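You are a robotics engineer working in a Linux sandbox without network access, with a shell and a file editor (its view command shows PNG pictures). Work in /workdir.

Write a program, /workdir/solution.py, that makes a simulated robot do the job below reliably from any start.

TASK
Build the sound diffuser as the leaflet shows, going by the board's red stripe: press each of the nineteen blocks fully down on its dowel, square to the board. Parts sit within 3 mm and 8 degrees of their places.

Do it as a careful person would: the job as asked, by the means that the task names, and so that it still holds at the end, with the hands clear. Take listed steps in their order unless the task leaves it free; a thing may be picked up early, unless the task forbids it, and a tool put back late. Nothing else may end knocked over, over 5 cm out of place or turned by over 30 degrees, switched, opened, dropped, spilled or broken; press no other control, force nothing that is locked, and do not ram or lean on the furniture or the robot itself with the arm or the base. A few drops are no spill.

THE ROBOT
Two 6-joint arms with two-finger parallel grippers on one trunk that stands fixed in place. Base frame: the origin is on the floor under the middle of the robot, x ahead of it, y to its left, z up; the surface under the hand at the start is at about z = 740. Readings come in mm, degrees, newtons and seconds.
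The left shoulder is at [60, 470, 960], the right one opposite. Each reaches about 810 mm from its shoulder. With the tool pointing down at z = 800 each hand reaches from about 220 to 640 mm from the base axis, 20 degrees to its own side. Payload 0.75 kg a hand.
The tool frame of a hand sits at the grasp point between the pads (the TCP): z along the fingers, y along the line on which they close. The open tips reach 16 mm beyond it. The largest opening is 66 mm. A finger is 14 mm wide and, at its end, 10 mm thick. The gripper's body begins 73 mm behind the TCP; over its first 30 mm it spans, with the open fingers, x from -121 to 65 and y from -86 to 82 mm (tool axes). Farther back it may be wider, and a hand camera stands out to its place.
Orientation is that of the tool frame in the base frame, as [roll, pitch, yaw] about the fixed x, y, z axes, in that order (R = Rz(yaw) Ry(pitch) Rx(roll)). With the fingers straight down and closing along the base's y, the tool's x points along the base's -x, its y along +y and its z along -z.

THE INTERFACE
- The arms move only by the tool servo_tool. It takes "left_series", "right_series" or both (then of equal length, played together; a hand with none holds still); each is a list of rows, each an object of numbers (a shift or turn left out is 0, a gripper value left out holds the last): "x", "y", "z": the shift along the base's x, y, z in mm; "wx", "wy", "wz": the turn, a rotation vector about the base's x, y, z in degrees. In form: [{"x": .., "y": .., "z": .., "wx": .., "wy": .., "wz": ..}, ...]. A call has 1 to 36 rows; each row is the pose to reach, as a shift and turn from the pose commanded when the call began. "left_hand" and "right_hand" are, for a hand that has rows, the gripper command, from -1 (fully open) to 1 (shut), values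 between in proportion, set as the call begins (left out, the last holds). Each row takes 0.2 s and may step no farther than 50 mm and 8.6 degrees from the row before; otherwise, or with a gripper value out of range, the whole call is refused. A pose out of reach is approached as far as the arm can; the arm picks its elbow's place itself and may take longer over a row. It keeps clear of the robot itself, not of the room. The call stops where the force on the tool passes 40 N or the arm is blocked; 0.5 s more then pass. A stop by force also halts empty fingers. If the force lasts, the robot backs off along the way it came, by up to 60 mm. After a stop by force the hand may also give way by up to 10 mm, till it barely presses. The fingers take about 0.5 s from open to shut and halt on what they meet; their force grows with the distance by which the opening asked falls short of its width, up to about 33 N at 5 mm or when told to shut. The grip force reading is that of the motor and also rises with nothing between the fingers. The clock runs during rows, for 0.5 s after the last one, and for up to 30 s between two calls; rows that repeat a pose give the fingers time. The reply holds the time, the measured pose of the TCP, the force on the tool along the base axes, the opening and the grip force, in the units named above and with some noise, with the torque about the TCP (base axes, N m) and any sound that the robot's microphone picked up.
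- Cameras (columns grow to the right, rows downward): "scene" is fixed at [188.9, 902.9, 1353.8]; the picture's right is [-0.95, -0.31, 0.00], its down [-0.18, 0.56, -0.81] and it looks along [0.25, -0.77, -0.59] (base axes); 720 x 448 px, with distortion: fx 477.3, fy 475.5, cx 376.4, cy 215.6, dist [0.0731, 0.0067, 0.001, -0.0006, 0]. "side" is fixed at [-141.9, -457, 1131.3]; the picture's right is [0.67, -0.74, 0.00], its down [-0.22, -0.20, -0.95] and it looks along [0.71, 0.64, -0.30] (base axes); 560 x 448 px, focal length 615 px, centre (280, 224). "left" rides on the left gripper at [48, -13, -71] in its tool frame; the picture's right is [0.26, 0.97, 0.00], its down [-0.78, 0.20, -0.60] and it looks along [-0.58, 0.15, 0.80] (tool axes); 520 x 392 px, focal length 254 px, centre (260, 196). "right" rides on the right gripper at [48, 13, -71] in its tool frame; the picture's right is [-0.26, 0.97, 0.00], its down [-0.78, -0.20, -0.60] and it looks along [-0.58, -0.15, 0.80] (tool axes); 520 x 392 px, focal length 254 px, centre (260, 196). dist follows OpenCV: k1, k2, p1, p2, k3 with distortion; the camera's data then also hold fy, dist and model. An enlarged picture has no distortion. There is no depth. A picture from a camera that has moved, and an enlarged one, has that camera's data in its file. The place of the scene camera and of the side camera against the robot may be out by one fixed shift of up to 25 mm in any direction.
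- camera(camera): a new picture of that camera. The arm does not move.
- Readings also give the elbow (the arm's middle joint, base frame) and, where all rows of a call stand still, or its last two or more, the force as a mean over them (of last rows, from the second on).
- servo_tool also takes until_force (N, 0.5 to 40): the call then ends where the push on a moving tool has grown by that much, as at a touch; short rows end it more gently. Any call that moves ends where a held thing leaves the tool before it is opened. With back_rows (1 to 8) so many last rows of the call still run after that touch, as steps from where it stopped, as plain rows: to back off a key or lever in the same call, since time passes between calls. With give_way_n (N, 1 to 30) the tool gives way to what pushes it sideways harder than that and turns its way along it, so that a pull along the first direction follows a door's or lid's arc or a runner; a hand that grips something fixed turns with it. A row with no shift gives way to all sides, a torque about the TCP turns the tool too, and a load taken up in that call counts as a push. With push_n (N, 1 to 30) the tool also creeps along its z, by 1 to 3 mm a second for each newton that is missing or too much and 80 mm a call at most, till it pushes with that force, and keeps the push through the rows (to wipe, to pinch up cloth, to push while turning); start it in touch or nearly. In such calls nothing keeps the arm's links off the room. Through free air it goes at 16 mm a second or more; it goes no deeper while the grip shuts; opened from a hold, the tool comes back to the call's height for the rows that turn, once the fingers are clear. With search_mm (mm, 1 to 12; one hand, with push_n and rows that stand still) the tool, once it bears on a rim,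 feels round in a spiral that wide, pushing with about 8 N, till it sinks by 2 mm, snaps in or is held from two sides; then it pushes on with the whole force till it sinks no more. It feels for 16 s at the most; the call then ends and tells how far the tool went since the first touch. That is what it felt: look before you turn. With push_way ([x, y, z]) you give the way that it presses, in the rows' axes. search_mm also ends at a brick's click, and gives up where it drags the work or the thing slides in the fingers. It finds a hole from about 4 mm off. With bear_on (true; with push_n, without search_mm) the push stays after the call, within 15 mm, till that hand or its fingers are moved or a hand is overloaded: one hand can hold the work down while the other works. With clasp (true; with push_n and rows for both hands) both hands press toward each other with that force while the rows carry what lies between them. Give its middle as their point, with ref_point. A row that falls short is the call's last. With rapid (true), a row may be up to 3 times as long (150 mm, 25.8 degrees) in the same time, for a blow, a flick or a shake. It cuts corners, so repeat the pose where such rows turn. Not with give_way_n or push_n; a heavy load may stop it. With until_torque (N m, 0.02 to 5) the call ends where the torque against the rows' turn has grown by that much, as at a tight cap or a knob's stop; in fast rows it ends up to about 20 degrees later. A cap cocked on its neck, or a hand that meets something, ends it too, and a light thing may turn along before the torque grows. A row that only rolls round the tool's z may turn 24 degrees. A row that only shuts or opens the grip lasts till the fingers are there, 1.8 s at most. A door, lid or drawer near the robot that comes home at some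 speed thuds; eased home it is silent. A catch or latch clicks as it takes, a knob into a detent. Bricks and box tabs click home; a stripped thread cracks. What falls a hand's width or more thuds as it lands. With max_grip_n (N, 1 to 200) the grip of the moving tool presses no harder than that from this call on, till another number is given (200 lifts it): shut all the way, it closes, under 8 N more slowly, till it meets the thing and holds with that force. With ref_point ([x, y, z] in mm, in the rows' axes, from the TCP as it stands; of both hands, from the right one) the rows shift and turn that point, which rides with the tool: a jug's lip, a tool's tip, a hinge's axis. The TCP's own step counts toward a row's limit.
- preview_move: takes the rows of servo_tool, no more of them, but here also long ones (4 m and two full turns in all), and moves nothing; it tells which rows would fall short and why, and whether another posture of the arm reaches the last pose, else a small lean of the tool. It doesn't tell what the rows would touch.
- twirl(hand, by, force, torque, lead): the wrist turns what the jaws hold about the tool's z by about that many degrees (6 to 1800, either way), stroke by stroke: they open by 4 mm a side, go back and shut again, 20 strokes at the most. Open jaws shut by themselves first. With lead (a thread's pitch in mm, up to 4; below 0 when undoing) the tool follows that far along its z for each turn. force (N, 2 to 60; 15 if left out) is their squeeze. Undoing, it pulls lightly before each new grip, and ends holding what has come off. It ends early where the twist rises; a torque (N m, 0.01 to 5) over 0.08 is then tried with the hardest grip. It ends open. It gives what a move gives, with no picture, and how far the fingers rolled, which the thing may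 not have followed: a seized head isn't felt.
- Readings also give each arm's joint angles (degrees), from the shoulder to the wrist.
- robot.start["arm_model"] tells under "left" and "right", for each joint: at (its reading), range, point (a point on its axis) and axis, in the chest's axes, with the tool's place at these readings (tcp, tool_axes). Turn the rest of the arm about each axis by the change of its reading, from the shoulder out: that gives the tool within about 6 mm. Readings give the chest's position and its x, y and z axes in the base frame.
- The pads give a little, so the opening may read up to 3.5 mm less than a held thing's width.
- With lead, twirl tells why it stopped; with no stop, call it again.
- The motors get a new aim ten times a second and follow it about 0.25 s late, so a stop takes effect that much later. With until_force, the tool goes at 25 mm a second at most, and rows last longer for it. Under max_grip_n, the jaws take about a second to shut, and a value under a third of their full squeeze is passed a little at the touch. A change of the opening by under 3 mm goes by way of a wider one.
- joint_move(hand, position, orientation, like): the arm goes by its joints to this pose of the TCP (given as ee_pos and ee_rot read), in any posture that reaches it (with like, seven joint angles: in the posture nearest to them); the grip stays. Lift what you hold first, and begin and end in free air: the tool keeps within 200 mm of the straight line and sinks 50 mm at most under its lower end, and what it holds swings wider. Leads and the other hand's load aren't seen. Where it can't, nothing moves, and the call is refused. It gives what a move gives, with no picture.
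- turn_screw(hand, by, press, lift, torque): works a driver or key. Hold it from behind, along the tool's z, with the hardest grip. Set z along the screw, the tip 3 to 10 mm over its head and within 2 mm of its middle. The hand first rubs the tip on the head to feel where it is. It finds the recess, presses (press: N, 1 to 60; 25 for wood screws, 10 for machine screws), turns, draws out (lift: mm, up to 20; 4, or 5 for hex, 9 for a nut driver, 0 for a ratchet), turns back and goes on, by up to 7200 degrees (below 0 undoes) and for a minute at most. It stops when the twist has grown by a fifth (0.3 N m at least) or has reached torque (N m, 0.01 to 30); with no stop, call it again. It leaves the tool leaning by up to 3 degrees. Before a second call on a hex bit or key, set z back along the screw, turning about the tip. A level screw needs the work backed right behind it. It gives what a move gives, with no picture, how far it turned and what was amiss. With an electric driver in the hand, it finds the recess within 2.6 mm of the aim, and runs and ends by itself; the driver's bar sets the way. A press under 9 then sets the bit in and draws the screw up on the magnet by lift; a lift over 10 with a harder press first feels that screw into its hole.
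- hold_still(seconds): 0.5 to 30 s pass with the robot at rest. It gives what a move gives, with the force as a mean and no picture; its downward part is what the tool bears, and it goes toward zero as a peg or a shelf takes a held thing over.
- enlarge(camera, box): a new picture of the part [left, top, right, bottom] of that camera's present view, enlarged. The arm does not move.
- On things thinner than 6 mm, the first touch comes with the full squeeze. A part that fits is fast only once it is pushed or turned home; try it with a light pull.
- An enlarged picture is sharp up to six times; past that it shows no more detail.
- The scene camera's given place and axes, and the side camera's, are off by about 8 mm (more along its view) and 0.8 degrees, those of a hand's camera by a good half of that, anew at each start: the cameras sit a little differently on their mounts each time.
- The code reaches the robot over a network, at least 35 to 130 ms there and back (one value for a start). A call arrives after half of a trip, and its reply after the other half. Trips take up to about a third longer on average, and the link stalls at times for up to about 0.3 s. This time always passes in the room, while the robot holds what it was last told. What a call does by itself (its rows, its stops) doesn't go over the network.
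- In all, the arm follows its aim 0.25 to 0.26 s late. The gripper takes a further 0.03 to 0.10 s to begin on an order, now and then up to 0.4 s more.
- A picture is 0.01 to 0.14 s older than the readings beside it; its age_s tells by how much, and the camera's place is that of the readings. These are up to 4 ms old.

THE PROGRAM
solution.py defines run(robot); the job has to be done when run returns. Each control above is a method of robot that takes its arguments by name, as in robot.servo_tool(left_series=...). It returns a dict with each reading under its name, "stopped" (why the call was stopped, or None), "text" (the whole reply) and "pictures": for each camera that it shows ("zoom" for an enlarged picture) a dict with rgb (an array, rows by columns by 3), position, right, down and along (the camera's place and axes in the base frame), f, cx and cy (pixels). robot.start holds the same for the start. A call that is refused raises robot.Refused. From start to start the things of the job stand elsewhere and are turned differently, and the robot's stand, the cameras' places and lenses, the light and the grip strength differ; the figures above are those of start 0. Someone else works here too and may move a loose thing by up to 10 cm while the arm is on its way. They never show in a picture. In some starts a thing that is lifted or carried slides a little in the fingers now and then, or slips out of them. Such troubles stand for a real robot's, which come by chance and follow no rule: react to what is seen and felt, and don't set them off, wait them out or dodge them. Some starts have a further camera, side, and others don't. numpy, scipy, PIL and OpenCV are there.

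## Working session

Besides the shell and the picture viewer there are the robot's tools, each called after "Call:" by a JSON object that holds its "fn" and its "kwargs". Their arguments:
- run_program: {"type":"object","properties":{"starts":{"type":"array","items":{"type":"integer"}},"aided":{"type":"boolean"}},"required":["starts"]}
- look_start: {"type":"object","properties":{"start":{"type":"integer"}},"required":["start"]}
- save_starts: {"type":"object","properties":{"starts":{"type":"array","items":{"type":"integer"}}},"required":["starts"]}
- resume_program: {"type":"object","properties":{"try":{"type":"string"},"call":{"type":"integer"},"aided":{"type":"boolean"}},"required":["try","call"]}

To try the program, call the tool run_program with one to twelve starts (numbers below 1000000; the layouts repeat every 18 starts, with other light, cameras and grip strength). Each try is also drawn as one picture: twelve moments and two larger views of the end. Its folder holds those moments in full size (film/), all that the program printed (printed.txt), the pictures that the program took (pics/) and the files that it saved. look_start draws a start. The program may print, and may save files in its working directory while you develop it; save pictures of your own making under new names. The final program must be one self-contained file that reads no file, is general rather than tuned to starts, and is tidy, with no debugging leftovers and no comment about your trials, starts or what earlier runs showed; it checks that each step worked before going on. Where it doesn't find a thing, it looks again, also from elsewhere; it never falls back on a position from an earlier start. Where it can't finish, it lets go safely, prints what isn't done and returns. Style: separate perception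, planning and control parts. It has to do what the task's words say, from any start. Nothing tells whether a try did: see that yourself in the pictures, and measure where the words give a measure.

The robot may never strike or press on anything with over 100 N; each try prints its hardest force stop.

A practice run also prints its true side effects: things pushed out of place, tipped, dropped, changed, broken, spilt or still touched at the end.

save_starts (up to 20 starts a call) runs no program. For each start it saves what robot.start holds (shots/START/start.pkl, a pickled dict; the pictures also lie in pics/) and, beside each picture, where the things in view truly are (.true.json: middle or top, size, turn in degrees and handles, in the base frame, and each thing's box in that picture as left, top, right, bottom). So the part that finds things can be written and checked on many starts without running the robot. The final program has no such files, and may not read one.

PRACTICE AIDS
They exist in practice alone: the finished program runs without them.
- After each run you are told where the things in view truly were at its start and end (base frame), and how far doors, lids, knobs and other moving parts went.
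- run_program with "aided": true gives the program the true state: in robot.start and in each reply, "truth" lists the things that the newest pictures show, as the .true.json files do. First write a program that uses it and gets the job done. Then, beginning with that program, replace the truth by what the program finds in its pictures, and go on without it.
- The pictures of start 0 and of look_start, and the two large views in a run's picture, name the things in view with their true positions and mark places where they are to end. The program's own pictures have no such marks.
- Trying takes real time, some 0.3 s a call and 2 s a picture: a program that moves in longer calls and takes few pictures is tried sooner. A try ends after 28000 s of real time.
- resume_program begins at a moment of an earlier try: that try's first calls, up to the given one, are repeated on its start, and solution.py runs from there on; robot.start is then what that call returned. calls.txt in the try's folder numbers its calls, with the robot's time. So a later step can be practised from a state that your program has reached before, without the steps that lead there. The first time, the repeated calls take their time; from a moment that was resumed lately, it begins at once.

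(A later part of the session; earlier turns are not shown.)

View /workdir/v/t.png

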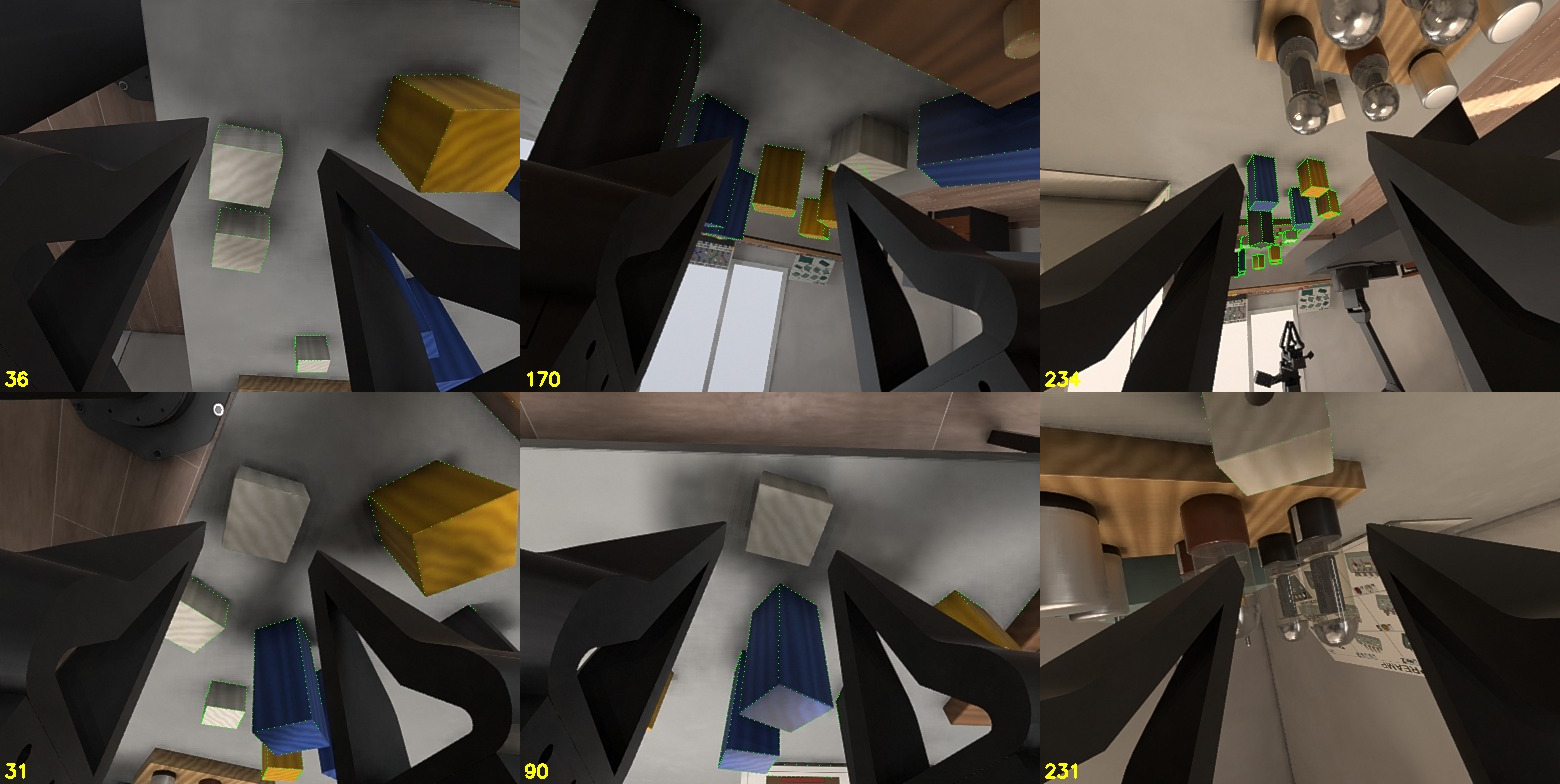

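```bash
cd /workdir; wc -l src/*; cat dev/mk.sh; cat src/a_head* src/b_shapes*
```

```text
   130 src/a_head.py
   242 src/b_shapes.py
   381 src/c_percept.py
   281 src/d_find.py
   378 src/e_map.py
    73 src/f_kin.py
   407 src/g_plan.py
   152 src/h_control.py
   451 src/j_job.py
  2495 total
#!/bin/sh
cd /workdir
if [ "$1" = final ]; then cat src/[a-z]_*.py > solution.py; else cat src/[a-z]_*.py dev/hooks.py > solution.py; fi
python3 -c "import ast;ast.parse(open('solution.py').read())" && wc -l solution.py
"""Builds the sound diffuser: nineteen blocks pressed onto the dowels of a board.

The parts of this file, in order: geometry, the kit and the hand as shapes,
perception, planning, control, and the job itself.
Lengths are in mm; angles are in radians unless a name or a comment says degrees.
"""
import itertools
import re
from collections import Counter
from dataclasses import dataclass
from functools import cached_property, lru_cache

import cv2
import numpy as np
from scipy.spatial.transform import Rotation

DEG = np.pi / 180
QUARTER = np.pi / 2


# ======================================================================================
# Geometry: poses are 4 x 4 matrices; a twist is a shift and a rotation vector
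# ======================================================================================

def pose_of(rotation=None, position=None):
    pose = np.eye(4)
    if rotation is not None:
        pose[:3, :3] = rotation
    if position is not None:
        pose[:3, 3] = position
    return pose


def rotation_of(vector):
    return cv2.Rodrigues(np.asarray(vector, float))[0]


def vector_of(rotation):
    return Rotation.from_matrix(rotation).as_rotvec()


def turned(x=0.0, y=0.0, z=0.0):
    return pose_of(rotation_of([x, y, z]))


def shifted(x=0.0, y=0.0, z=0.0):
    return pose_of(position=[x, y, z])


def inverse(pose):
    return pose_of(pose[:3, :3].T, -pose[:3, :3].T @ pose[:3, 3])


def carry(pose, points):
    return np.asarray(points, float) @ pose[:3, :3].T + pose[:3, 3]


def nudged(pose, twist):
    """The pose shifted along the outer axes and turned about its own origin."""
    return pose_of(rotation_of(twist[3:]) @ pose[:3, :3], pose[:3, 3] + twist[:3])


def twist_between(start, end):
    return np.r_[end[:3, 3] - start[:3, 3], vector_of(end[:3, :3] @ start[:3, :3].T)]


def yaw_of(pose):
    return np.arctan2(pose[1, 0], pose[0, 0])


def wrapped(angle, period=2 * np.pi):
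    return (angle + period / 2) % period - period / 2


def unit(vectors):
    return vectors / np.maximum(np.linalg.norm(vectors, axis=-1, keepdims=True), 1e-9)


def spread(shift=0.0, lift=0.0, tilt=0.0, yaw=0.0):
    """Standard deviations of a pose: sideways, up, tilt (degrees) and yaw (degrees)."""
    return np.maximum([shift, shift, lift, tilt * DEG, tilt * DEG, yaw * DEG],
                      [1e-3, 1e-3, 1e-3, 1e-5, 1e-5, 1e-5])


CORNER_SIGNS = np.array(list(itertools.product((-1, 1), repeat=3)), float)


def box_corners(low, high):
    low, high = np.asarray(low, float), np.asarray(high, float)
    return (low + high) / 2 + CORNER_SIGNS * (high - low) / 2


def planes_of(corners):
    """The six faces (outward normal, offset) of a solid with corners ordered as a box's."""
    planes = []
    for axis, side in itertools.product(range(3), (-1, 1)):
        face = corners[CORNER_SIGNS[:, axis] == side]
        normal = unit(np.cross(face[3] - face[0], face[2] - face[1]))
        normal *= np.sign(normal @ (face.mean(0) - corners.mean(0)))
        planes.append(np.r_[normal, (face @ normal).max()])
    return np.array(planes)


def carry_planes(pose, planes):
    normals = planes[..., :3] @ pose[:3, :3].T
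    return np.concatenate([normals, (planes[..., 3] + normals @ pose[:3, 3])[..., None]], -1)


def blocked(eye, points, solids, margin):
    """For each point and each convex solid: does the solid stand in the line of sight?"""
    room = solids[..., 3] + margin - solids[..., :3] @ eye
    rate = np.einsum("nk,mfk->nmf", points - eye, solids[..., :3])
    share = room / np.where(np.abs(rate) < 1e-9, 1e-9, rate)
    enter = np.where(rate < 0, share, 0.0).max(-1)
    leave = np.where(rate >= 0, share, 1.0).min(-1)
    return np.maximum(enter, 0.0) < np.minimum(leave, 1.0)


def gap_between(points, boxes):
    """The least distance from the points to the boxes; negative where one is inside."""
    if len(boxes) == 0:
        return np.inf
    beyond = (points @ boxes[..., :3].reshape(-1, 3).T).reshape(len(points), -1, 6) - boxes[..., 3]
    outside = np.sqrt((np.maximum(beyond, 0) ** 2).sum(2))
    return float((outside + np.minimum(beyond.max(2), 0)).min())


def grid_of(xs, ys, height):
    """Points on a level plane, as an array of len(ys) x len(xs) x 3."""
    return np.stack(np.meshgrid(xs, ys, [float(height)]), -1)[:, :, 0]


# ======================================================================================
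# Shapes of the kit and of the hand
# ======================================================================================

TABLE_Z = 740.0
SIDE = 34.0
BEVEL = 0.2                               # a block's rounded edges show that far inside its outline
HEIGHTS = {"white": 25.0, "yellow": 50.0, "blue": 75.0, "black": 100.0}   # the leaflet's order
COUNTS = {"white": 5, "yellow": 5, "blue": 5, "black": 4}

BOARD_HALF = np.array([100.0, 104.0])     # the stripe lies along the board's -y edge
BOARD_TOP = 18.0
STRIPE_HALF, STRIPE_Y = np.array([60.0, 5.0]), -96.5
PITCH, GRID_Y = 36.0, 4.0
DOWEL_RADIUS, DOWEL_LENGTH = 4.0, 13.0
CELLS = tuple(itertools.product(range(-2, 3), repeat=2))

CARD_HALF_WIDTH, CARD_HEIGHT, CARD_LEAN = 210.5, 305.0, 60 * DEG
PRINT_MIDDLE, PRINT_SCALE = np.array([129.2, 65.2]), 0.5    # the card's view from above

TIP_Z = 16.0
PAD_Z = TIP_Z - 8                         # the middle of what the pads grip with
FULL_OPENING = 66.0


def cell_centre(cell):
    """A cell is (column, row), both from -2 to 2; row -2 lies at the stripe."""
    return np.array([cell[0] * PITCH, cell[1] * PITCH + GRID_Y])


def seat_pose(cell, colour):
    """Where a block of that colour sits on the board when it is fully down."""
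    return shifted(*cell_centre(cell), BOARD_TOP + HEIGHTS[colour] / 2)


@dataclass
class Shape:
    """Points on a thing's edges, and the boxes that it is made of."""
    points: np.ndarray      # N x 3
    tangents: np.ndarray    # N x 3
    normals: np.ndarray     # N x 2 x 3: the two faces that meet there
    spans: np.ndarray       # N x 2 x 3: the way across each of these faces
    owner: np.ndarray       # N: the box that each point lies on
    corners: np.ndarray     # M x 8 x 3

    def __post_init__(self):
        self.solids = np.array([planes_of(box) for box in self.corners])


def box_edges(low, high, spacing):
    """Rows of (point, tangent, normals, spans, owner) along the twelve edges of a box."""
    low, high = np.asarray(low, float), np.asarray(high, float)
    size, axes, rows = high - low, np.eye(3), []
    for along, a, b in ((0, 1, 2), (1, 2, 0), (2, 0, 1)):
        count = max(2, int(round((size / spacing)[along])))
        for sa, sb, k in itertools.product((-1, 1), (-1, 1), range(count)):
            step = (k + 1) / (count + 1) - 0.5
            point = (low + high) / 2 + size * (axes[along] * step + (axes[a] * sa + axes[b] * sb) / 2)
            rows.append((point, axes[along], [axes[a] * sa, axes[b] * sb],
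                         [-axes[b] * sb * size, -axes[a] * sa * size], 0))
    return rows


def drawn_edges(line, height, spacing, owner=0):
    """Such rows along a line that is drawn on the top of a box."""
    rows = []
    for start, end in zip(line, line[1:]):
        start, end = np.r_[start, height], np.r_[end, height]
        count = max(1, int(np.linalg.norm(end - start) / spacing))
        rows += [(start + (end - start) * (k + 0.5) / count, unit(end - start),
                  [(0, 0, 1.0)] * 2, np.zeros((2, 3)), owner) for k in range(count)]
    return rows


def rectangle(middle, half):
    """A closed line whose last side is the one at -y."""
    return middle + np.array([(1, -1), (1, 1), (-1, 1), (-1, -1), (1, -1)]) * half


def shape_of(rows, boxes):
    return Shape(*map(np.array, zip(*rows)), np.array([box_corners(*box) for box in boxes]))


@lru_cache(maxsize=None)
def board_shape(bare_dowels=()):
    """The board with its stripe, and with dowels in the given cells."""
    slab = [*-BOARD_HALF, 0], [*BOARD_HALF, BOARD_TOP]
    rows = box_edges(*slab, 4.5) + drawn_edges(rectangle((0, STRIPE_Y), STRIPE_HALF)[:4], BOARD_TOP, 5.0)
    boxes, top = [slab], BOARD_TOP + DOWEL_LENGTH
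    angles = np.arange(11) * np.pi / 5
    for cell in bare_dowels:
        middle = cell_centre(cell)
        rim = middle + DOWEL_RADIUS * np.c_[np.cos(angles), np.sin(angles)]
        rows += drawn_edges(rim, top - 0.5, 5.0, len(boxes))
        boxes.append(([*middle - DOWEL_RADIUS, BOARD_TOP], [*middle + DOWEL_RADIUS, top]))
    return shape_of(rows, boxes)


@lru_cache(maxsize=None)
def leaflet_shape():
    """The card about the middle of its lower edge: x to the reader's right, y up the page."""
    half = np.array([CARD_HALF_WIDTH, CARD_HEIGHT / 2])
    rows = drawn_edges(rectangle((0, half[1]), half), 0.0, 16.0)
    rows += drawn_edges(rectangle(PRINT_MIDDLE, BOARD_HALF * PRINT_SCALE), 0.0, 6.0)
    return shape_of(rows, [([-half[0], 0, -40], [half[0], CARD_HEIGHT, 0])])


def block_half(colour):
    return np.array([SIDE, SIDE, HEIGHTS[colour]]) / 2


@lru_cache(maxsize=None)
def block_shape(colour, even=False):
    """A block about its middle, with the hole facing -z. If even, all edges have as many points."""
    half = block_half(colour)
    shape = shape_of(box_edges(-half, half, half / 7 if even else 3.8), [(-half, half)])
    shape.points -= shape.normals.sum(1) * np.where(shape.tangents[:, 2:], BEVEL, BEVEL / 3)
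    return shape


def blade_section(depth):
    """A finger's half width and its inner and outer face, that far behind the tip."""
    return 5.06 + 0.25 * depth, 0.48 + 0.05 * depth, 1.97 + 0.31 * depth


def finger_solids(opening):
    """What the fingers hide from the hand's camera, in the tool frame."""
    pieces = []
    for side in (-1, 1):
        blade = []
        for sx, sy, sz in CORNER_SIGNS:
            depth = 0.0 if sz > 0 else 85.0
            half, inner, outer = blade_section(depth)
            blade.append([sx * half, opening / 2 + (outer if sy > 0 else inner), TIP_Z - depth])
        root = box_corners([-27, opening / 2 + 2, -80], [27, opening / 2 + 27, -42])
        pieces += [np.array(blade) * [1, side, 1], root * [1, side, 1]]
    return np.array([planes_of(piece) for piece in pieces])


def finger_outline(opening):
    """The fingers' outline as their camera sees it: points, tangents and the way inward."""
    def far(depth, side):
        half, inner, _ = blade_section(depth)
        return np.array([-half, side * (opening / 2 + inner), TIP_Z - depth])

    def near(depth, side):
        half, _, outer = blade_section(depth)
        return np.array([half, side * (opening / 2 + outer), TIP_Z - depth])

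    rows = []
    for side in (-1, 1):
        for depth in np.arange(1.5, 36.0):
            rows.append((far(depth, side), unit(far(1, side) - far(0, side)), (1, 0, 0)))
            rows.append((near(depth, side), unit(near(1, side) - near(0, side)), (-1, 0, 0)))
        for share in np.linspace(-0.7, 0.7, 30):
            rows.append((far(0, side) * [share, 1, 1], (1, 0, 0), (0, 0, -1)))
    return [np.array(column, float) for column in zip(*rows)]


def box_skin(low, high, spacing):
    """Points all over the surface of a box."""
    lines = [np.linspace(a, b, int((b - a) / spacing) + 2) for a, b in zip(low, high)]
    points = np.array(list(itertools.product(*lines)))
    return points[(np.isclose(points, low) | np.isclose(points, high)).any(1)]


@lru_cache(maxsize=None)
def block_skin(colour, inset=0.0):
    return box_skin(inset - block_half(colour), block_half(colour) - inset, 12)


@lru_cache(maxsize=None)
def hand_skin(opening):
    """Points on the outside of the hand, in the tool frame."""
    finger = []
    for depth in np.arange(0.0, 91.0, 6.0):
        half = np.interp(depth, (6, 50, 60, 72, 80), (7, 22, 30, 30, 22))
        outer = np.interp(depth, (17, 62), (9.5, 31))
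        finger += [(x, opening / 2 + y, TIP_Z - depth) for x in np.linspace(-half, half, 5) for y in (0, outer)]
    rail = box_skin([-24, -86, -106], [24, 86, -73], 16)
    camera = box_skin([24, -32, -108], [67, 32, -70], 18)
    bracket = box_skin([-123, -40, -150], [-45, 40, -98], 20)
    wrist = box_skin([-45, -45, -230], [45, 45, -92], 30)
    return np.concatenate([finger, np.multiply(finger, [1, -1, 1]), rail, camera, bracket, wrist])


@lru_cache(maxsize=None)
def body_shape():
    """The platform that the arms stand on, and the foot of each arm."""
    boxes = [([-200, -640, 700], [178, 640, 840])]
    boxes += [([-20, y - 75, 840], [135, y + 75, 1000]) for y in (-470, 470)]
    return shape_of(box_edges(*boxes[0], 1000), boxes)


class Thing:
    """A rigid thing. Its pose is given in its parent's frame, or else in the map's."""

    size = 6    # numbers in a correction of its pose

    def __init__(self, shape, pose, colour=None, parent=None):
        self.shape, self.pose, self.colour, self.parent = shape, pose, colour, parent

    def adjust(self, twist):
        self.pose = nudged(self.pose, twist)

    @property
    def placed(self):
        """The pose in the map."""
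        return self.pose if self.parent is None else self.parent.pose @ self.pose

    @property
    def middle(self):
        return self.placed[:3, 3]

    @property
    def corners(self):
        return carry(self.placed, self.shape.corners[0])

    @property
    def solids(self):
        return carry_planes(self.placed, self.shape.solids)


def new_block(colour, pose, parent=None):
    return Thing(block_shape(colour), pose, colour, parent)


def stands_upright(block):
    return block.placed[2, 2] > 0.8


def stands_on_table(block):
    return block.placed[2, 2] > 0.99 and block.corners[:, 2].min() < TABLE_Z + 6


def face_points(block):
    """Sixteen points spread over each face of a block, from the face that looks up to the one below."""
    pose, square = block.placed, np.array(list(itertools.product(np.linspace(-0.7, 0.7, 4), repeat=2)))
    faces = sorted(itertools.product(range(3), (-1, 1)), key=lambda face: -pose[2, face[0]] * face[1])
    return carry(pose, [np.insert(square, axis, side, axis=1) * block_half(block.colour) for axis, side in faces])
```

```bash
cd /workdir; cat src/g_plan*
```

```text
# ======================================================================================
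# Planning: grips, routes and viewpoints
# ======================================================================================

TILTS = (0, -12, 12, 22, 32, 40, 47, 54)
DEPTHS = {"white": (11,), "yellow": (12, 26), "blue": (12, 24, 36), "black": (12, 24, 36)}
GRASP_OPENING, RELEASE_OPENING = 44.0, 40.0
HOVER = 22.0                # the fingertips wait that far over a block
FOREIGN_TOP = TABLE_Z + 100
BODY = Thing(body_shape(), np.eye(4))
SIGHT = unit(np.array([-0.3, 0.0, 1.0]))    # where a hand's camera sees past the fingers

# A fallen block is stood up by a quarter turn at a time, with the tool leaning to either side.
RAISING_TILTS, TOPPLING_TILTS = (52, -38, 45), (-128, 142, -135)
CARRYING_TILTS = (90, -90, 70, -70, 110, -110, 55, -55, 125, -125, 180, -158, 158)


class Room:
    """What a hand has to keep clear of."""

    def __init__(self, world, *without, extra=()):
        things = [thing for thing in (BODY, *world.things, *extra) if thing not in without]
        self.boxes = np.concatenate([thing.solids for thing in things])
        corners = np.concatenate([carry(thing.placed, thing.shape.corners) for thing in things])
        self.low, self.high = corners.min(1), corners.max(1)
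        cells = cv2.distanceTransform((~world.foreign).astype(np.uint8), cv2.DIST_L2, 3)
        self.nearness = np.maximum(20 - cells, 0) * STEP

    def gap(self, points, enough=25.0):
        """How far the points stay from the table, the kit and the robot's body, up to what is enough."""
        near = ((self.low < points.max(0) + enough) & (self.high > points.min(0) - enough)).all(1)
        return min(enough, points[:, 2].min() - TABLE_Z, gap_between(points, self.boxes[near]))

    def foreign_gap(self, points):
        """How far the points stay from what else stands on the table."""
        beside = 20 * STEP - sample(self.nearness, grid_place(points))
        return np.hypot(beside, np.maximum(points[:, 2] - FOREIGN_TOP, 0)).min()

    def lets_pass(self, arm, tool):
        """Is there room for the hand to sweep by here, even if its load has slid down?"""
        points = carry(tool, hand_skin(round(arm.opening)))
        if arm.load:
            load = carry(tool @ arm.load.pose, block_skin(arm.load.colour))
            points = np.r_[points, load, load - [0, 0, arm.slide_room]]
        return self.gap(points) > 15 and self.foreign_gap(points) > 12


@dataclass(frozen=True)
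class Grip:
    """A way to hold a block: the tool leans by tilt degrees from its axis, the pads lie depth mm from its top."""
    arm: object
    colour: str
    tilt: float
    depth: float

    @cached_property
    def pose(self):
        """The tool's pose in the block's frame."""
        return (shifted(z=HEIGHTS[self.colour] / 2 - self.depth) @ turned(y=-self.tilt * DEG)
                @ TOOL_DOWN @ shifted(z=-PAD_Z))

    def hover(self, block):
        """How far over its grip on that block the tool waits."""
        return block.corners[:, 2].max() - carry(block.placed @ self.pose, [0, 0, PAD_Z])[2] + TIP_Z - PAD_Z + HOVER

    def way_down(self, block, turn):
        """The tool's poses as it waits over the block, as the tips come to it, and as it grips."""
        tool = turn @ self.pose
        up = unit([0, 0, 1] - tool[2, 1] * tool[:3, 1])
        return [shifted(*up * rise / up[2]) @ tool for rise in (self.hover(block), self.hover(block) - HOVER + 6, 0)]

    @property
    def cost(self):
        """Upright and deep grips are the safest."""
        return self.tilt ** 2 / 80 + 0.4 * (max(DEPTHS[self.colour]) - self.depth)


@dataclass
class Move:
    """A block is to be taken with a grip, and go into a cell or else onto a spot of the table."""
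    cost: float
    block: Thing
    grip: Grip
    cell: tuple = None
    spot: np.ndarray = None


def station(arm, room, pose, grip_pose, rise, opening, margin=1.0):
    """The cost of holding a block at a pose, and the best of the block's four like turns.

    Plans ask for a margin, so that they still hold after the next picture.
    """
    best = np.inf, None
    for quarter in range(4):
        turn = pose @ turned(z=quarter * QUARTER)
        tool = turn @ grip_pose
        slack = arm.slack(tool) if tool[2, 2] < -0.5 else -1.0
        if slack >= 0:
            slack = min(slack, arm.slack(shifted(z=rise) @ tool))
        if slack < 4 * margin:
            continue
        skin = carry(tool, hand_skin(opening))
        gap, joints = room.gap(skin, 9), arm.calibration.reading_for(tool)
        cost = (0.4 * (9 - gap) ** 2 + 0.03 * max(28 - slack, 0) ** 2 + 2 * abs(joints[5]) + 3 * abs(joints[3])
                + 4 * max(10 - room.foreign_gap(skin), 0))
        if gap > 2 * margin and cost < best[0]:
            best = cost, turn
    return best


def gates(world, cell):
    """What a block's foot passes on its way into a cell, from the top: height and room to the side."""
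    levels = {DOWEL_LENGTH: np.zeros(2)}
    for other, block in world.seated.items():
        away = np.subtract(cell, other)
        if np.abs(away).max() == 1:
            height = HEIGHTS[block.colour]
            levels[height] = levels.get(height, 0) + away / (away @ away) ** 1.5
    return [(height, np.clip(levels[height], -1, 1)) for height in sorted(levels, reverse=True)]


def within_reach(arm, tool):
    """The pose, leant outward as far as the arm needs to reach it."""
    out = unit((tool[:3, 3] - arm.chain.shoulder) * [1, 1, 0])
    for lean in np.arange(0, 40, 1.5) * DEG:
        pose = nudged(tool, np.r_[0, 0, 0, np.cross(out, [0, 0, 1]) * lean])
        if arm.slack(pose) > 0:
            return pose
    return tool


def clear_above(arm, room, tool):
    """The lowest pose over this one at which the hand has room to pass."""
    for rise in np.arange(0, 200, 8):
        pose = within_reach(arm, shifted(z=rise) @ tool)
        if room.lets_pass(arm, pose):
            break
    return pose


def drawn_back(arm, tool):
    """A pose near this one that is upright enough for the camera to see what lies below."""
    lean = np.arccos(np.clip(-tool[2, 2], -1, 1))
    back = max(lean - 14 * DEG, 0)
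    wrist = carry(tool, [0, 0, -arm.chain.hand])
    inward = unit((arm.chain.shoulder - wrist) * [1, 1, 0]) * 50 * back
    return shifted(*wrist + inward) @ turned(*unit(np.cross(tool[:3, 2], [0, 0, -1])) * back) @ shifted(*-wrist) @ tool


def eased(span):
    """Shares of a way that is so many full steps long, with a gentle start and end."""
    count = int(span * 1.5) + 2
    return (1 - np.cos(np.arange(1, count + 1) / count * np.pi)) / 2


def upright_leg(arm, tool, start, end):
    """Poses straight over the tool's, from one height to another."""
    if abs(end - start) < 1:
        return []
    return [within_reach(arm, shifted(z=start + share * (end - start) - tool[2, 3]) @ tool)
            for share in eased(abs(end - start) / 22)]


def level_leg(arm, start, end):
    """Poses at one height on which the arm swings by its joints."""
    first, last = arm.calibration.reading_for(start), arm.calibration.reading_for(end)
    span = max(np.linalg.norm((end - start)[:3, 3]) / 28, np.abs(last - first).max() / (6 * DEG))
    poses = [arm.calibration.tool(first + share * (last - first)) for share in eased(span)]
    return [within_reach(arm, shifted(z=start[2, 3] - pose[2, 3]) @ pose) for pose in poses]


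def route(arm, room, goal):
    """Up, across at the least height that is clear, and down to the goal.

    An empty hand goes over everything, in case something has been moved.
    """
    start = arm.tool
    lowest = max(start[2, 3], goal[2, 3])
    if not arm.load and np.linalg.norm((goal - start)[:2, 3]) > 30:
        lowest = max(lowest, FOREIGN_TOP + 35)
    for top in np.arange(lowest, max(lowest, 1030) + 1, 10):
        ends = [within_reach(arm, shifted(z=top - pose[2, 3]) @ pose) for pose in (start, goal)]
        across = level_leg(arm, *ends)
        if all(room.lets_pass(arm, pose) for pose in ends + across):
            break
    return upright_leg(arm, start, start[2, 3], top) + across + upright_leg(arm, goal, top, goal[2, 3])


def cheapest(moves):
    return min(filter(None, moves), key=lambda move: move.cost, default=None)


class Planner:
    """Chooses what to do next, from the map and from what has failed so far."""

    RELAY_COST, FAILURE_COST = 22.0, 18.0

    def __init__(self, world, arms):
        self.world, self.arms = world, arms
        self.failures = Counter()
        self.bad_spots = []     # where a block could not be set down
        self.eyes = []          # the places that the cameras have looked from

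    def grasp(self, grip, block, room=None, margin=1.0):
        """The cost of taking a block, and its pose as the grip is to meet it."""
        return station(grip.arm, room or Room(self.world, block), block.placed, grip.pose,
                       grip.hover(block), GRASP_OPENING, margin)

    def seating(self, arm, grip_pose, cell, room=None, margin=1.0):
        """The cost of pressing a block into a cell, and its pose there. A steep tool sees little of it."""
        seat = self.world.board.pose @ seat_pose(cell, self.world.plan[cell])
        rise = gates(self.world, cell)[0][0] + 8
        cost, turn = station(arm, room or Room(self.world), seat, grip_pose, rise, RELEASE_OPENING, margin)
        return cost + max(np.arccos(np.clip(-grip_pose[2, 2], -1, 1)) / DEG - 15, 0) ** 2 / 12, turn

    def _grips(self, colour, tilts=TILTS):
        """Grips with these tilts: near the top, at the middle or near the hole, as the tool points."""
        height, near = HEIGHTS[colour], DEPTHS[colour]
        return [Grip(arm, colour, tilt, depth) for arm, tilt in itertools.product(self.arms, tilts)
                for depth in (near if abs(tilt) < 55 else height - np.array(near) if abs(tilt) > 125 else [height / 2])]

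    def _options(self, grips, target, cost_of):
        """Those of the grips that can serve a block or a cell, with their costs, the cheapest first."""
        costs = [(grip, cost_of(grip)[0] + self.FAILURE_COST * self.failures[target, grip.arm, grip.tilt])
                 for grip in grips]
        return {grip: cost for grip, cost in sorted(costs, key=lambda entry: entry[1]) if cost < np.inf}

    def _picks(self, block, tilts=TILTS, room=None):
        room = room or Room(self.world, block)
        return self._options(self._grips(block.colour, tilts), block, lambda grip: self.grasp(grip, block, room))

    def next_move(self, colour):
        """Picks up what has fallen, fetches what would get walled in, builds on, or makes room; else None."""
        loose = self.world.loose
        fallen = [block for block in loose if not stands_on_table(block)]
        return (cheapest(self._righting(block) for block in fallen if not stands_upright(block))
                or cheapest(self._clearing(block) for block in fallen)
                or cheapest(self._setting_aside(block) for block in loose if self._gets_walled_in(block))
                or self._building(colour)
                or cheapest(self._clearing(block) for block in loose if block.colour == colour))

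    def _gets_walled_in(self, block):
        """Will the blocks that go onto the board before this one stand in the way of every grip?"""
        world = self.world
        built = [new_block(colour, seat_pose(cell, colour), world.board) for cell, colour in world.plan.items()
                 if HEIGHTS[colour] <= HEIGHTS[block.colour]]
        room = Room(world, *world.loose, extra=built)
        return stands_upright(block) and all(
            self.grasp(grip, block, room, 1.5)[1] is None for grip in self._grips(block.colour))

    def regrip(self, cell):
        """A move that takes a seated block where it is and presses it again."""
        block = self.world.seated[cell]
        return cheapest(Move(cost + grip.cost, block, grip, cell) for grip, cost in self._picks(block).items())

    def _building(self, colour):
        """The best move toward the farthest open cell that can be served."""
        world, room = self.world, Room(self.world)
        picks = {block: self._picks(block) for block in world.loose if block.colour == colour and stands_upright(block)}

        def distance(cell):
            place = carry(world.board.pose, [*cell_centre(cell), 0])
            return min(np.linalg.norm(place - arm.chain.shoulder) for arm in self.arms)

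        def is_clear(cell):
            middle = world.board.pose @ seat_pose(cell, "black")
            return stands_free(new_block("black", middle), world.loose)

        for cell in sorted(filter(is_clear, world.open_cells(colour)), key=distance, reverse=True):
            seats = self._options(self._grips(colour), cell, lambda grip: self.seating(grip.arm, grip.pose, cell, room))
            direct = cheapest(Move(cost + seats[grip] + grip.cost, block, grip, cell)
                              for block in picks for grip, cost in picks[block].items() if grip in seats)
            move = self._relay(picks, seats, direct.cost if direct else np.inf) or direct
            if move:
                return move
        return None

    def _relay(self, picks, seats, bound):
        """A move to a spot where another grip takes the block over, if that costs less than the bound."""
        pairs = [(cost + first.cost + seats[second] + second.cost + self.RELAY_COST, block, first, second)
                 for block in picks for first, cost in picks[block].items() for second in seats if first != second]
        best, tried = None, set()
        for cost, block, first, second in sorted(pairs, key=lambda pair: pair[0]):
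            kind = first.arm, first.tilt, second.arm, second.tilt
            if cost >= bound or kind in tried:
                continue
            tried.add(kind)
            extra, spot = self.spot_for(block, [(grip.arm, grip.pose) for grip in (first, second)])
            if cost + extra < bound:
                bound, best = cost + extra - 5, Move(cost + extra, block, first, spot=spot)
        return best

    def _righting(self, block):
        """A move that turns a fallen block toward standing, or else carries it to where that can be done."""
        head_down = block.placed[2, 2] < -0.7
        lie, tilts = (UPSIDE_DOWN, TOPPLING_TILTS) if head_down else (LYING, RAISING_TILTS)
        if not self._picks(block, tilts):
            return self._laying(block, CARRYING_TILTS, lie, tilts)
        if head_down:
            return self._laying(block, tilts, LYING, RAISING_TILTS) or self._laying(block, tilts, LYING, (90,))
        return self._laying(block, tilts, STANDING, (12,))

    def _laying(self, block, tilts, lie, onward):
        """A move with one of the tilts to a spot where the block, in that lie, can be taken with an onward tilt."""
        for (first, cost), tilt in itertools.product(list(self._picks(block, tilts).items())[:3], onward[:2]):
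            second = min((grip for grip in self._grips(block.colour, [tilt]) if grip.arm is first.arm),
                         key=lambda grip: grip.depth)
            extra, spot = self.spot_for(block, [(grip.arm, grip.pose) for grip in (first, second)], lie, block.middle)
            if spot is not None:
                return Move(cost + extra, block, first, spot=spot)
        return None

    def _clearing(self, block):
        """A move that takes a block to an easier spot, or first takes a neighbour out of its way."""
        world = self.world
        empty = Room(world, *world.loose)
        tilts, ways = TILTS if stands_upright(block) else CARRYING_TILTS, []
        if stands_upright(block) and self._picks(block):
            return self._setting_aside(block)
        for grip, cost in self._picks(block, tilts, empty).items():
            skin = carry(self.grasp(grip, block, empty)[1] @ grip.pose, hand_skin(GRASP_OPENING))
            blockers = [other for other in world.loose if other is not block and gap_between(skin, other.solids) < 5]
            ways.append((cost + 30 * len(blockers), blockers, skin[skin[:, 2] < FOREIGN_TOP + 20]))
        for _, blockers, skin in sorted(ways, key=lambda way: way[0]):
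            move = cheapest(self._setting_aside(other, skin) for other in blockers)
            if move:
                return move
        return None

    def _setting_aside(self, block, shun=()):
        """A move that takes a block to a spot that is easy to reach, away from the given points."""
        for grip, cost in list(self._picks(block).items())[:3]:
            holds = [(grip.arm, grip.pose), (grip.arm, Grip(grip.arm, block.colour, 12, grip.depth).pose)]
            extra, spot = self.spot_for(block, holds, near=block.middle, shun=[*shun, block.middle])
            if spot is not None:
                return Move(cost + extra, block, grip, spot=spot)
        return None

    def spot_for(self, block, holds, lie=STANDING, near=None, shun=()):
        """The cost and the pose of a free spot on the table where each of the holds can serve the block."""
        world, room = self.world, Room(self.world, block)
        radius = np.linalg.norm(carry(lie, block_half(block.colour))[:2])
        places = world.free_places(block, radius) + [0, 0, rest_height(block.colour, lie)]
        usable = np.ones(len(places), bool)
        for point in (*shun, *self.bad_spots[-4:]):
            usable &= np.linalg.norm((places - point)[:, :2], axis=1) > 55
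        for arm, grip_pose in holds:
            drop = max(-(lie @ turned(z=half) @ grip_pose)[2, 2] for half in (0, np.pi))
            wrist = arm.chain.hand * np.array([np.sqrt(max(1 - drop ** 2, 0)), drop])
            away = places - arm.chain.shoulder
            reach = np.hypot(np.hypot(away[:, 0], away[:, 1]) - wrist[0], away[:, 2] + wrist[1] + 60)
            usable &= reach < arm.chain.upper + arm.chain.fore - 12
        near = world.board.middle if near is None else near
        places = places[usable][np.argsort(np.linalg.norm(places[usable] - near, axis=1))]
        ranks = np.cumsum(np.arange(30))
        best = np.inf, None
        for place in places[ranks[ranks < len(places)]]:
            for pose in self._turns_at(place, holds, lie):
                cost = 0.01 * np.linalg.norm(place - near)
                for arm, grip_pose in holds:
                    if cost < best[0]:
                        cost += 0.5 * station(arm, room, pose, grip_pose, 50, GRASP_OPENING, 1.5)[0]
                best = min(best, (cost, pose), key=lambda entry: entry[0])
            if best[0] < 10:
                break
        return best

    @staticmethod
    def _turns_at(place, holds, lie):
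        """Poses at a place that face the arms, more or less."""
        yaws = [np.arctan2(*(place - arm.chain.shoulder)[1::-1]) for arm, _ in holds]
        between = (yaws[0] + wrapped(yaws[-1] - yaws[0], QUARTER) / 2) / DEG
        return [shifted(*place) @ turn for turn in yaw_turns(between, between + (359 if lie is LYING else 89), 30, lie)]

    def blind_spot(self, searched):
        """The place on the table where a block is most likely to have been overlooked."""
        world, grid = self.world, grid_of(WORK_X, WORK_Y, TABLE_Z)
        unseen = ~world.bare & (world.table > cv2.dilate(footprints(world.things), disc(3)))
        unseen = unseen * np.exp(-np.linalg.norm(grid - world.board.middle, axis=2) / 400)
        reach = np.min([np.linalg.norm((grid - arm.chain.shoulder)[..., :2], axis=2) for arm in self.arms], 0)
        score = cv2.blur((unseen + 10 * world.suspect) * (reach < 720), (15, 15)) + 1e-3 * world.table
        for place in searched:
            score *= 1 - 0.9 * np.exp(-(np.linalg.norm(grid - place, axis=2) / 90) ** 2)
        return grid.reshape(-1, 3)[score.argmax()]

    def viewpoint(self, points, distance, arms=None, facing=(0, 0, 1)):
        """An arm and a pose from which its camera sees the points and a face among them, from a new side if it can."""
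        room, target, best = Room(self.world), points.mean(0), (np.inf, None, None, None)
        for arm, lean, yaw, far in itertools.product(arms or self.arms, (-15, 0, 15, 30, 45), range(-180, 180, 30),
                                                     (1.0, 1.3)):
            turn = turned(z=yaw * DEG) @ turned(y=-lean * DEG) @ TOOL_DOWN
            eye = target - carry(turn, SIGHT) * distance * far
            tool = shifted(*eye - carry(turn, arm.mount[:3, 3])) @ turn
            cost = 0.02 * abs(lean) + far + np.linalg.norm((tool - arm.tool)[:3, 3]) / 500
            cost += 1.5 * sum(np.exp(-np.linalg.norm(eye - old) / 60) for old in self.eyes[-12:])
            cost += 10 * max(0.6 - unit(eye - target) @ facing, 0)
            if cost > best[0] or tool[2, 3] < FOREIGN_TOP + 40 or arm.slack(tool) < 3:
                continue
            cost += 6 * blocked(eye, points + 3 * unit(eye - points), room.boxes, 0.0).any(1).mean()
            if cost < best[0] and room.gap(carry(tool, hand_skin(FULL_OPENING))) >= 25:
                best = cost, arm, tool, eye
        _, arm, tool, eye = best
        if arm:
            self.eyes.append(eye)
        return arm, tool
```

```bash
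cd /workdir; cat src/h_control* ; cat src/f_kin*
```

```text
# ======================================================================================
# Control: one arm with its gripper and its camera
# ======================================================================================

ROW_KEYS = ("x", "y", "z", "wx", "wy", "wz")
ROW_UNITS = np.array([1, 1, 1, DEG, DEG, DEG])
JOINT_STIFFNESS = np.array([280.0, 280.0, 280.0, 40.0, 40.0, 40.0]) * 1000    # N mm per radian
DEAD_ZONE = np.array([0.04, 0.04, 0.04, 0.1, 0.1, 0.1]) * DEG


class Setback(Exception):
    """A step went wrong, and the job has to be planned anew."""


class Arm:
    """One arm. Its aims are true tool poses in the map; the lag of its joints is allowed for."""

    def __init__(self, robot, side):
        self.robot, self.side = robot, side
        self.chain = Chain(robot.start["arm_model"][side], np.array(robot.start["chest position"]))
        self.calibration = Calibration(self.chain)
        self._take(robot.start)
        self.command = self.reading
        self.command_known = False
        self.trim = np.zeros(6)     # what the joints have lately lagged beyond the usual
        self.latched = False        # whether the block in hand was last heard to snap home
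        self.nominal_mount = inverse(self.reading) @ View(robot.start["pictures"][side]).reported
        self.mount = self.nominal_mount     # the camera's pose in the tool frame
        self.grey = None
        self.load = None            # the block in the fingers, in the tool frame
        self.load_seen = False      # whether the last picture showed how it lies

    def _take(self, reply):
        turn = Rotation.from_euler("xyz", reply[self.side + "_ee_rot"], degrees=True).as_matrix()
        self.reading = pose_of(turn, reply[self.side + "_ee_pos"])
        self.opening = reply[self.side + "_width"]
        self.angles = reply[self.side + "_joint angles"]

    @property
    def joints(self):
        return self.chain.joints(self.reading)

    @property
    def tool(self):
        return self.calibration.tool(self.joints)

    @property
    def slide_room(self):
        """How far the load can slide down before it leaves the fingers."""
        top = carry(self.tool, self.load.corners)[:, 2].max()
        return max(top - carry(self.tool, [0, 0, TIP_Z])[2], 0)

    def slack(self, tool):
        return self.chain.slack(self.calibration.reading_for(tool))

    def take_bearings(self):
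        """Commands the present pose outright, so that rows start from a known one. Needs free air."""
        if not self.command_known:
            pose = self.chain.forward(self.joints + self.chain.lag(self.joints, 0))
            angles = Rotation.from_matrix(pose[:3, :3]).as_euler("xyz", degrees=True)
            try:
                reply = self.robot.joint_move(hand=self.side, position=pose[:3, 3].tolist(),
                                              orientation=angles.tolist(), like=list(self.angles))
            except self.robot.Refused:
                return
            self._take(reply)
            self.command, self.command_known = pose, not reply["stopped"]

    def _send(self, commands, **options):
        """Plays commanded poses as rows."""
        rows = []
        for last, pose in zip([self.command] + commands, commands):
            twist = twist_between(last, pose)
            count = int(max(np.linalg.norm(twist[:3]) / 48, np.linalg.norm(twist[3:]) / (8 * DEG))) + 1
            rows += [nudged(last, twist * (k + 1) / count) for k in range(count)]
        while rows:
            twists = list(itertools.takewhile(lambda twist: np.linalg.norm(twist[3:]) < 160 * DEG,
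                                              (twist_between(self.command, row) for row in rows[:36])))
            series = [dict(zip(ROW_KEYS, map(float, twist / ROW_UNITS))) for twist in twists]
            try:
                reply = self.robot.servo_tool(**{self.side + "_series": series}, **options)
            except self.robot.Refused as refusal:
                raise Setback(f"the {self.side} arm refused to move: {refusal}") from refusal
            self._take(reply)
            for sound in re.findall(r"\b(snap|pop)\b", " ".join(re.findall(r"heard: (.*)", reply["text"]))):
                self.latched = sound == "snap"
            self.command, rows = rows[len(series) - 1], rows[len(series):]
            if reply["stopped"] or "out of reach" in reply["text"]:
                self.command, self.command_known = self.reading, False
                raise Setback(f"the {self.side} arm stopped: {reply['stopped'] or 'out of reach'}")

    def follow(self, path, push=0.0):
        """Goes through tool poses, one a row, and bears down with so many newtons at the end."""
        last, heading, commands = self.joints, np.zeros(6), []
        for k, pose in enumerate(path):
            aim = self.calibration.reading_for(pose)
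            moving = np.abs(aim - last) > DEAD_ZONE
            heading, last = np.where(moving, np.sign(aim - last), heading), np.where(moving, aim, last)
            lean = -self.chain.jacobian(aim)[2] * push * (k + 1) / len(path) / JOINT_STIFFNESS
            commands.append(self.chain.forward(aim + self.chain.lag(aim, heading) + self.trim + lean))
        self._send(commands)

    def travel(self, route):
        self.trim = np.zeros(6)
        self.follow(route)
        self.take_bearings()

    def glide(self, goal, step=8.0, push=0.0):
        """Goes straight to the goal, by so many mm a row, and slows down at the end."""
        start = self.tool
        twist = twist_between(start, goal)
        count = int(max(np.linalg.norm(twist[:3]) / step, np.linalg.norm(twist[3:]) / (3 * DEG)) * 1.5) + 2
        self.follow([nudged(start, twist * share) for share in np.sin(np.arange(1, count + 1) / count * QUARTER)], push)

    def miss(self, goal):
        """How far the foot of the held block, or else the tool, lies from where the goal has it."""
        point = np.zeros(3)
        if self.load:
            point = self.load.corners[np.argsort(carry(goal, self.load.corners)[:, 2])[:4]].mean(0)
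        return carry(self.tool, point) - carry(goal, point)

    def settle(self, goal, within, tries=4):
        """Glides to a goal in free air, and corrects till it is within so many mm sideways."""
        for attempt in range(tries):
            if np.linalg.norm(self.miss(goal) * [1, 1, 0.4]) < within:
                return
            if attempt:
                error = self.calibration.reading_for(goal) - self.joints
                self.trim += np.clip(0.4 * error, -0.12 * DEG, 0.12 * DEG)
            self.glide(goal)

    def set_opening(self, opening):
        if abs(opening - self.opening) > 1.5:
            self._send([self.command], **{self.side + "_hand": 1 - 2 * opening / FULL_OPENING})

    def holds_block(self):
        return SIDE - 4 < self.opening < SIDE + 2.5

    def snapshot(self):
        picture = self.robot.camera(camera=self.side)["pictures"][self.side]
        self.reading = View(picture).reported @ inverse(self.nominal_mount)
        return picture

    def view_of(self, picture):
        """A picture of this arm's camera as a view, posed as the calibration believes, and the joints then."""
        view = View(picture)
        joints = self.chain.joints(view.reported @ inverse(self.nominal_mount))
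        view.pose, view.grey = self.calibration.tool(joints) @ self.mount, self.grey
        view.add_riders(carry_planes(inverse(self.mount), finger_solids(self.opening)))
        return view, joints

# ======================================================================================
# Planning: the arm's kinematics
# ======================================================================================

TOOL_DOWN = turned(y=np.pi)


class Chain:
    """An arm of six joints: turn, shoulder, elbow, and a roll-bend-roll wrist."""

    def __init__(self, model, chest):
        shoulder, elbow, wrist = (np.array(model["point"][k]) for k in (1, 3, 5))
        self.shoulder = shoulder + chest
        self.upper = np.linalg.norm(elbow - shoulder)
        self.fore = np.linalg.norm(wrist - elbow)
        self.hand = np.linalg.norm(np.array(model["tcp"]) - wrist)
        forearm = (wrist - elbow) / self.fore
        bend = np.arccos(forearm @ (elbow - shoulder) / self.upper)
        self.crank = model["at"][3] * DEG - bend
        self.limits = np.array([model["range"][k] for k in (0, 1, 3, 4, 5, 6)]) * DEG
        self.limits[2, 1] = 153 * DEG       # folded further, the wrist meets the arm's own foot

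    def frames(self, joints):
        """The frame at each joint after its turn, and the tool's."""
        elbow = self.upper * np.array([np.sin(self.crank), 0, np.cos(self.crank)])
        links = [self.shoulder, np.zeros(3), elbow, np.zeros(3), [0, 0, self.fore], np.zeros(3)]
        pose, frames = np.eye(4), []
        for link, axis, angle in zip(links, (2, 1, 1, 2, 1, 2), joints):
            pose = pose @ pose_of(rotation_of(np.eye(3)[axis] * angle), link)
            frames.append(pose)
        return frames + [pose @ shifted(z=self.hand)]

    def forward(self, joints):
        return self.frames(joints)[-1]

    def jacobian(self, joints):
        """The tool's twist for a small turn of each joint."""
        *frames, tool = self.frames(joints)
        axes = np.array([frame[:3, axis] for frame, axis in zip(frames, (2, 1, 1, 2, 1, 2))])
        arms = tool[:3, 3] - np.array([frame[:3, 3] for frame in frames])
        return np.c_[np.cross(axes, arms), axes].T

    def wrist(self, tool):
        return tool[:3, 3] - self.hand * tool[:3, 2] - self.shoulder

    def joints(self, tool):
        """The elbow-up joint angles for a tool pose; the arm is stretched if it is too far."""
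        x, y, z = self.wrist(tool)
        a, b = self.upper, self.fore
        bend = np.arccos(np.clip((x * x + y * y + z * z - a * a - b * b) / (2 * a * b), -1, 1))
        upper = np.arctan2(np.hypot(x, y), z) - np.arctan2(b * np.sin(bend), a + b * np.cos(bend))
        turn = np.arctan2(y, x)
        r = (rotation_of([0, 0, turn]) @ rotation_of([0, upper + bend, 0])).T @ tool[:3, :3]
        return np.array([turn, upper - self.crank, bend + self.crank, np.arctan2(r[1, 2], r[0, 2]),
                         np.arccos(np.clip(r[2, 2], -1, 1)), np.arctan2(r[2, 1], -r[2, 0])])

    def slack(self, joints):
        """By about how many mm a posture lies inside the range that the arm works well in."""
        a, b = self.upper, self.fore
        stretch = a + b - 5 - np.sqrt(a * a + b * b + 2 * a * b * np.cos(joints[2] - self.crank))
        room = min((joints - self.limits[:, 0]).min(), (self.limits[:, 1] - joints).min()) - 4 * DEG
        return min(stretch, 300 * room, 150 * (joints[4] - 10 * DEG), 60 * (115 * DEG - abs(joints[3])))

    def lag(self, joints, heading):
        """By how much each joint stays behind its command: its sag, and friction against its heading."""
        frames = self.frames(joints)
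        upper, fore, hand = np.diff([frames[k][:3, 3] for k in (1, 2, 4, 6)], axis=0) @ frames[0][:3, 0] / 100
        lever = -self.jacobian(joints)[2] / 100
        sag = [0, -0.314 * upper - 0.191 * fore - 0.155 * hand, -0.141 * fore + 0.31 * hand,
               -0.225 * lever[3], -0.082 * lever[4], 0]
        friction = np.array([0.168, 0.103 + 0.147 * abs(upper + fore), 0.345, 0.184, 0.234, 0.125])
        return (sag + heading * friction) * DEG
```

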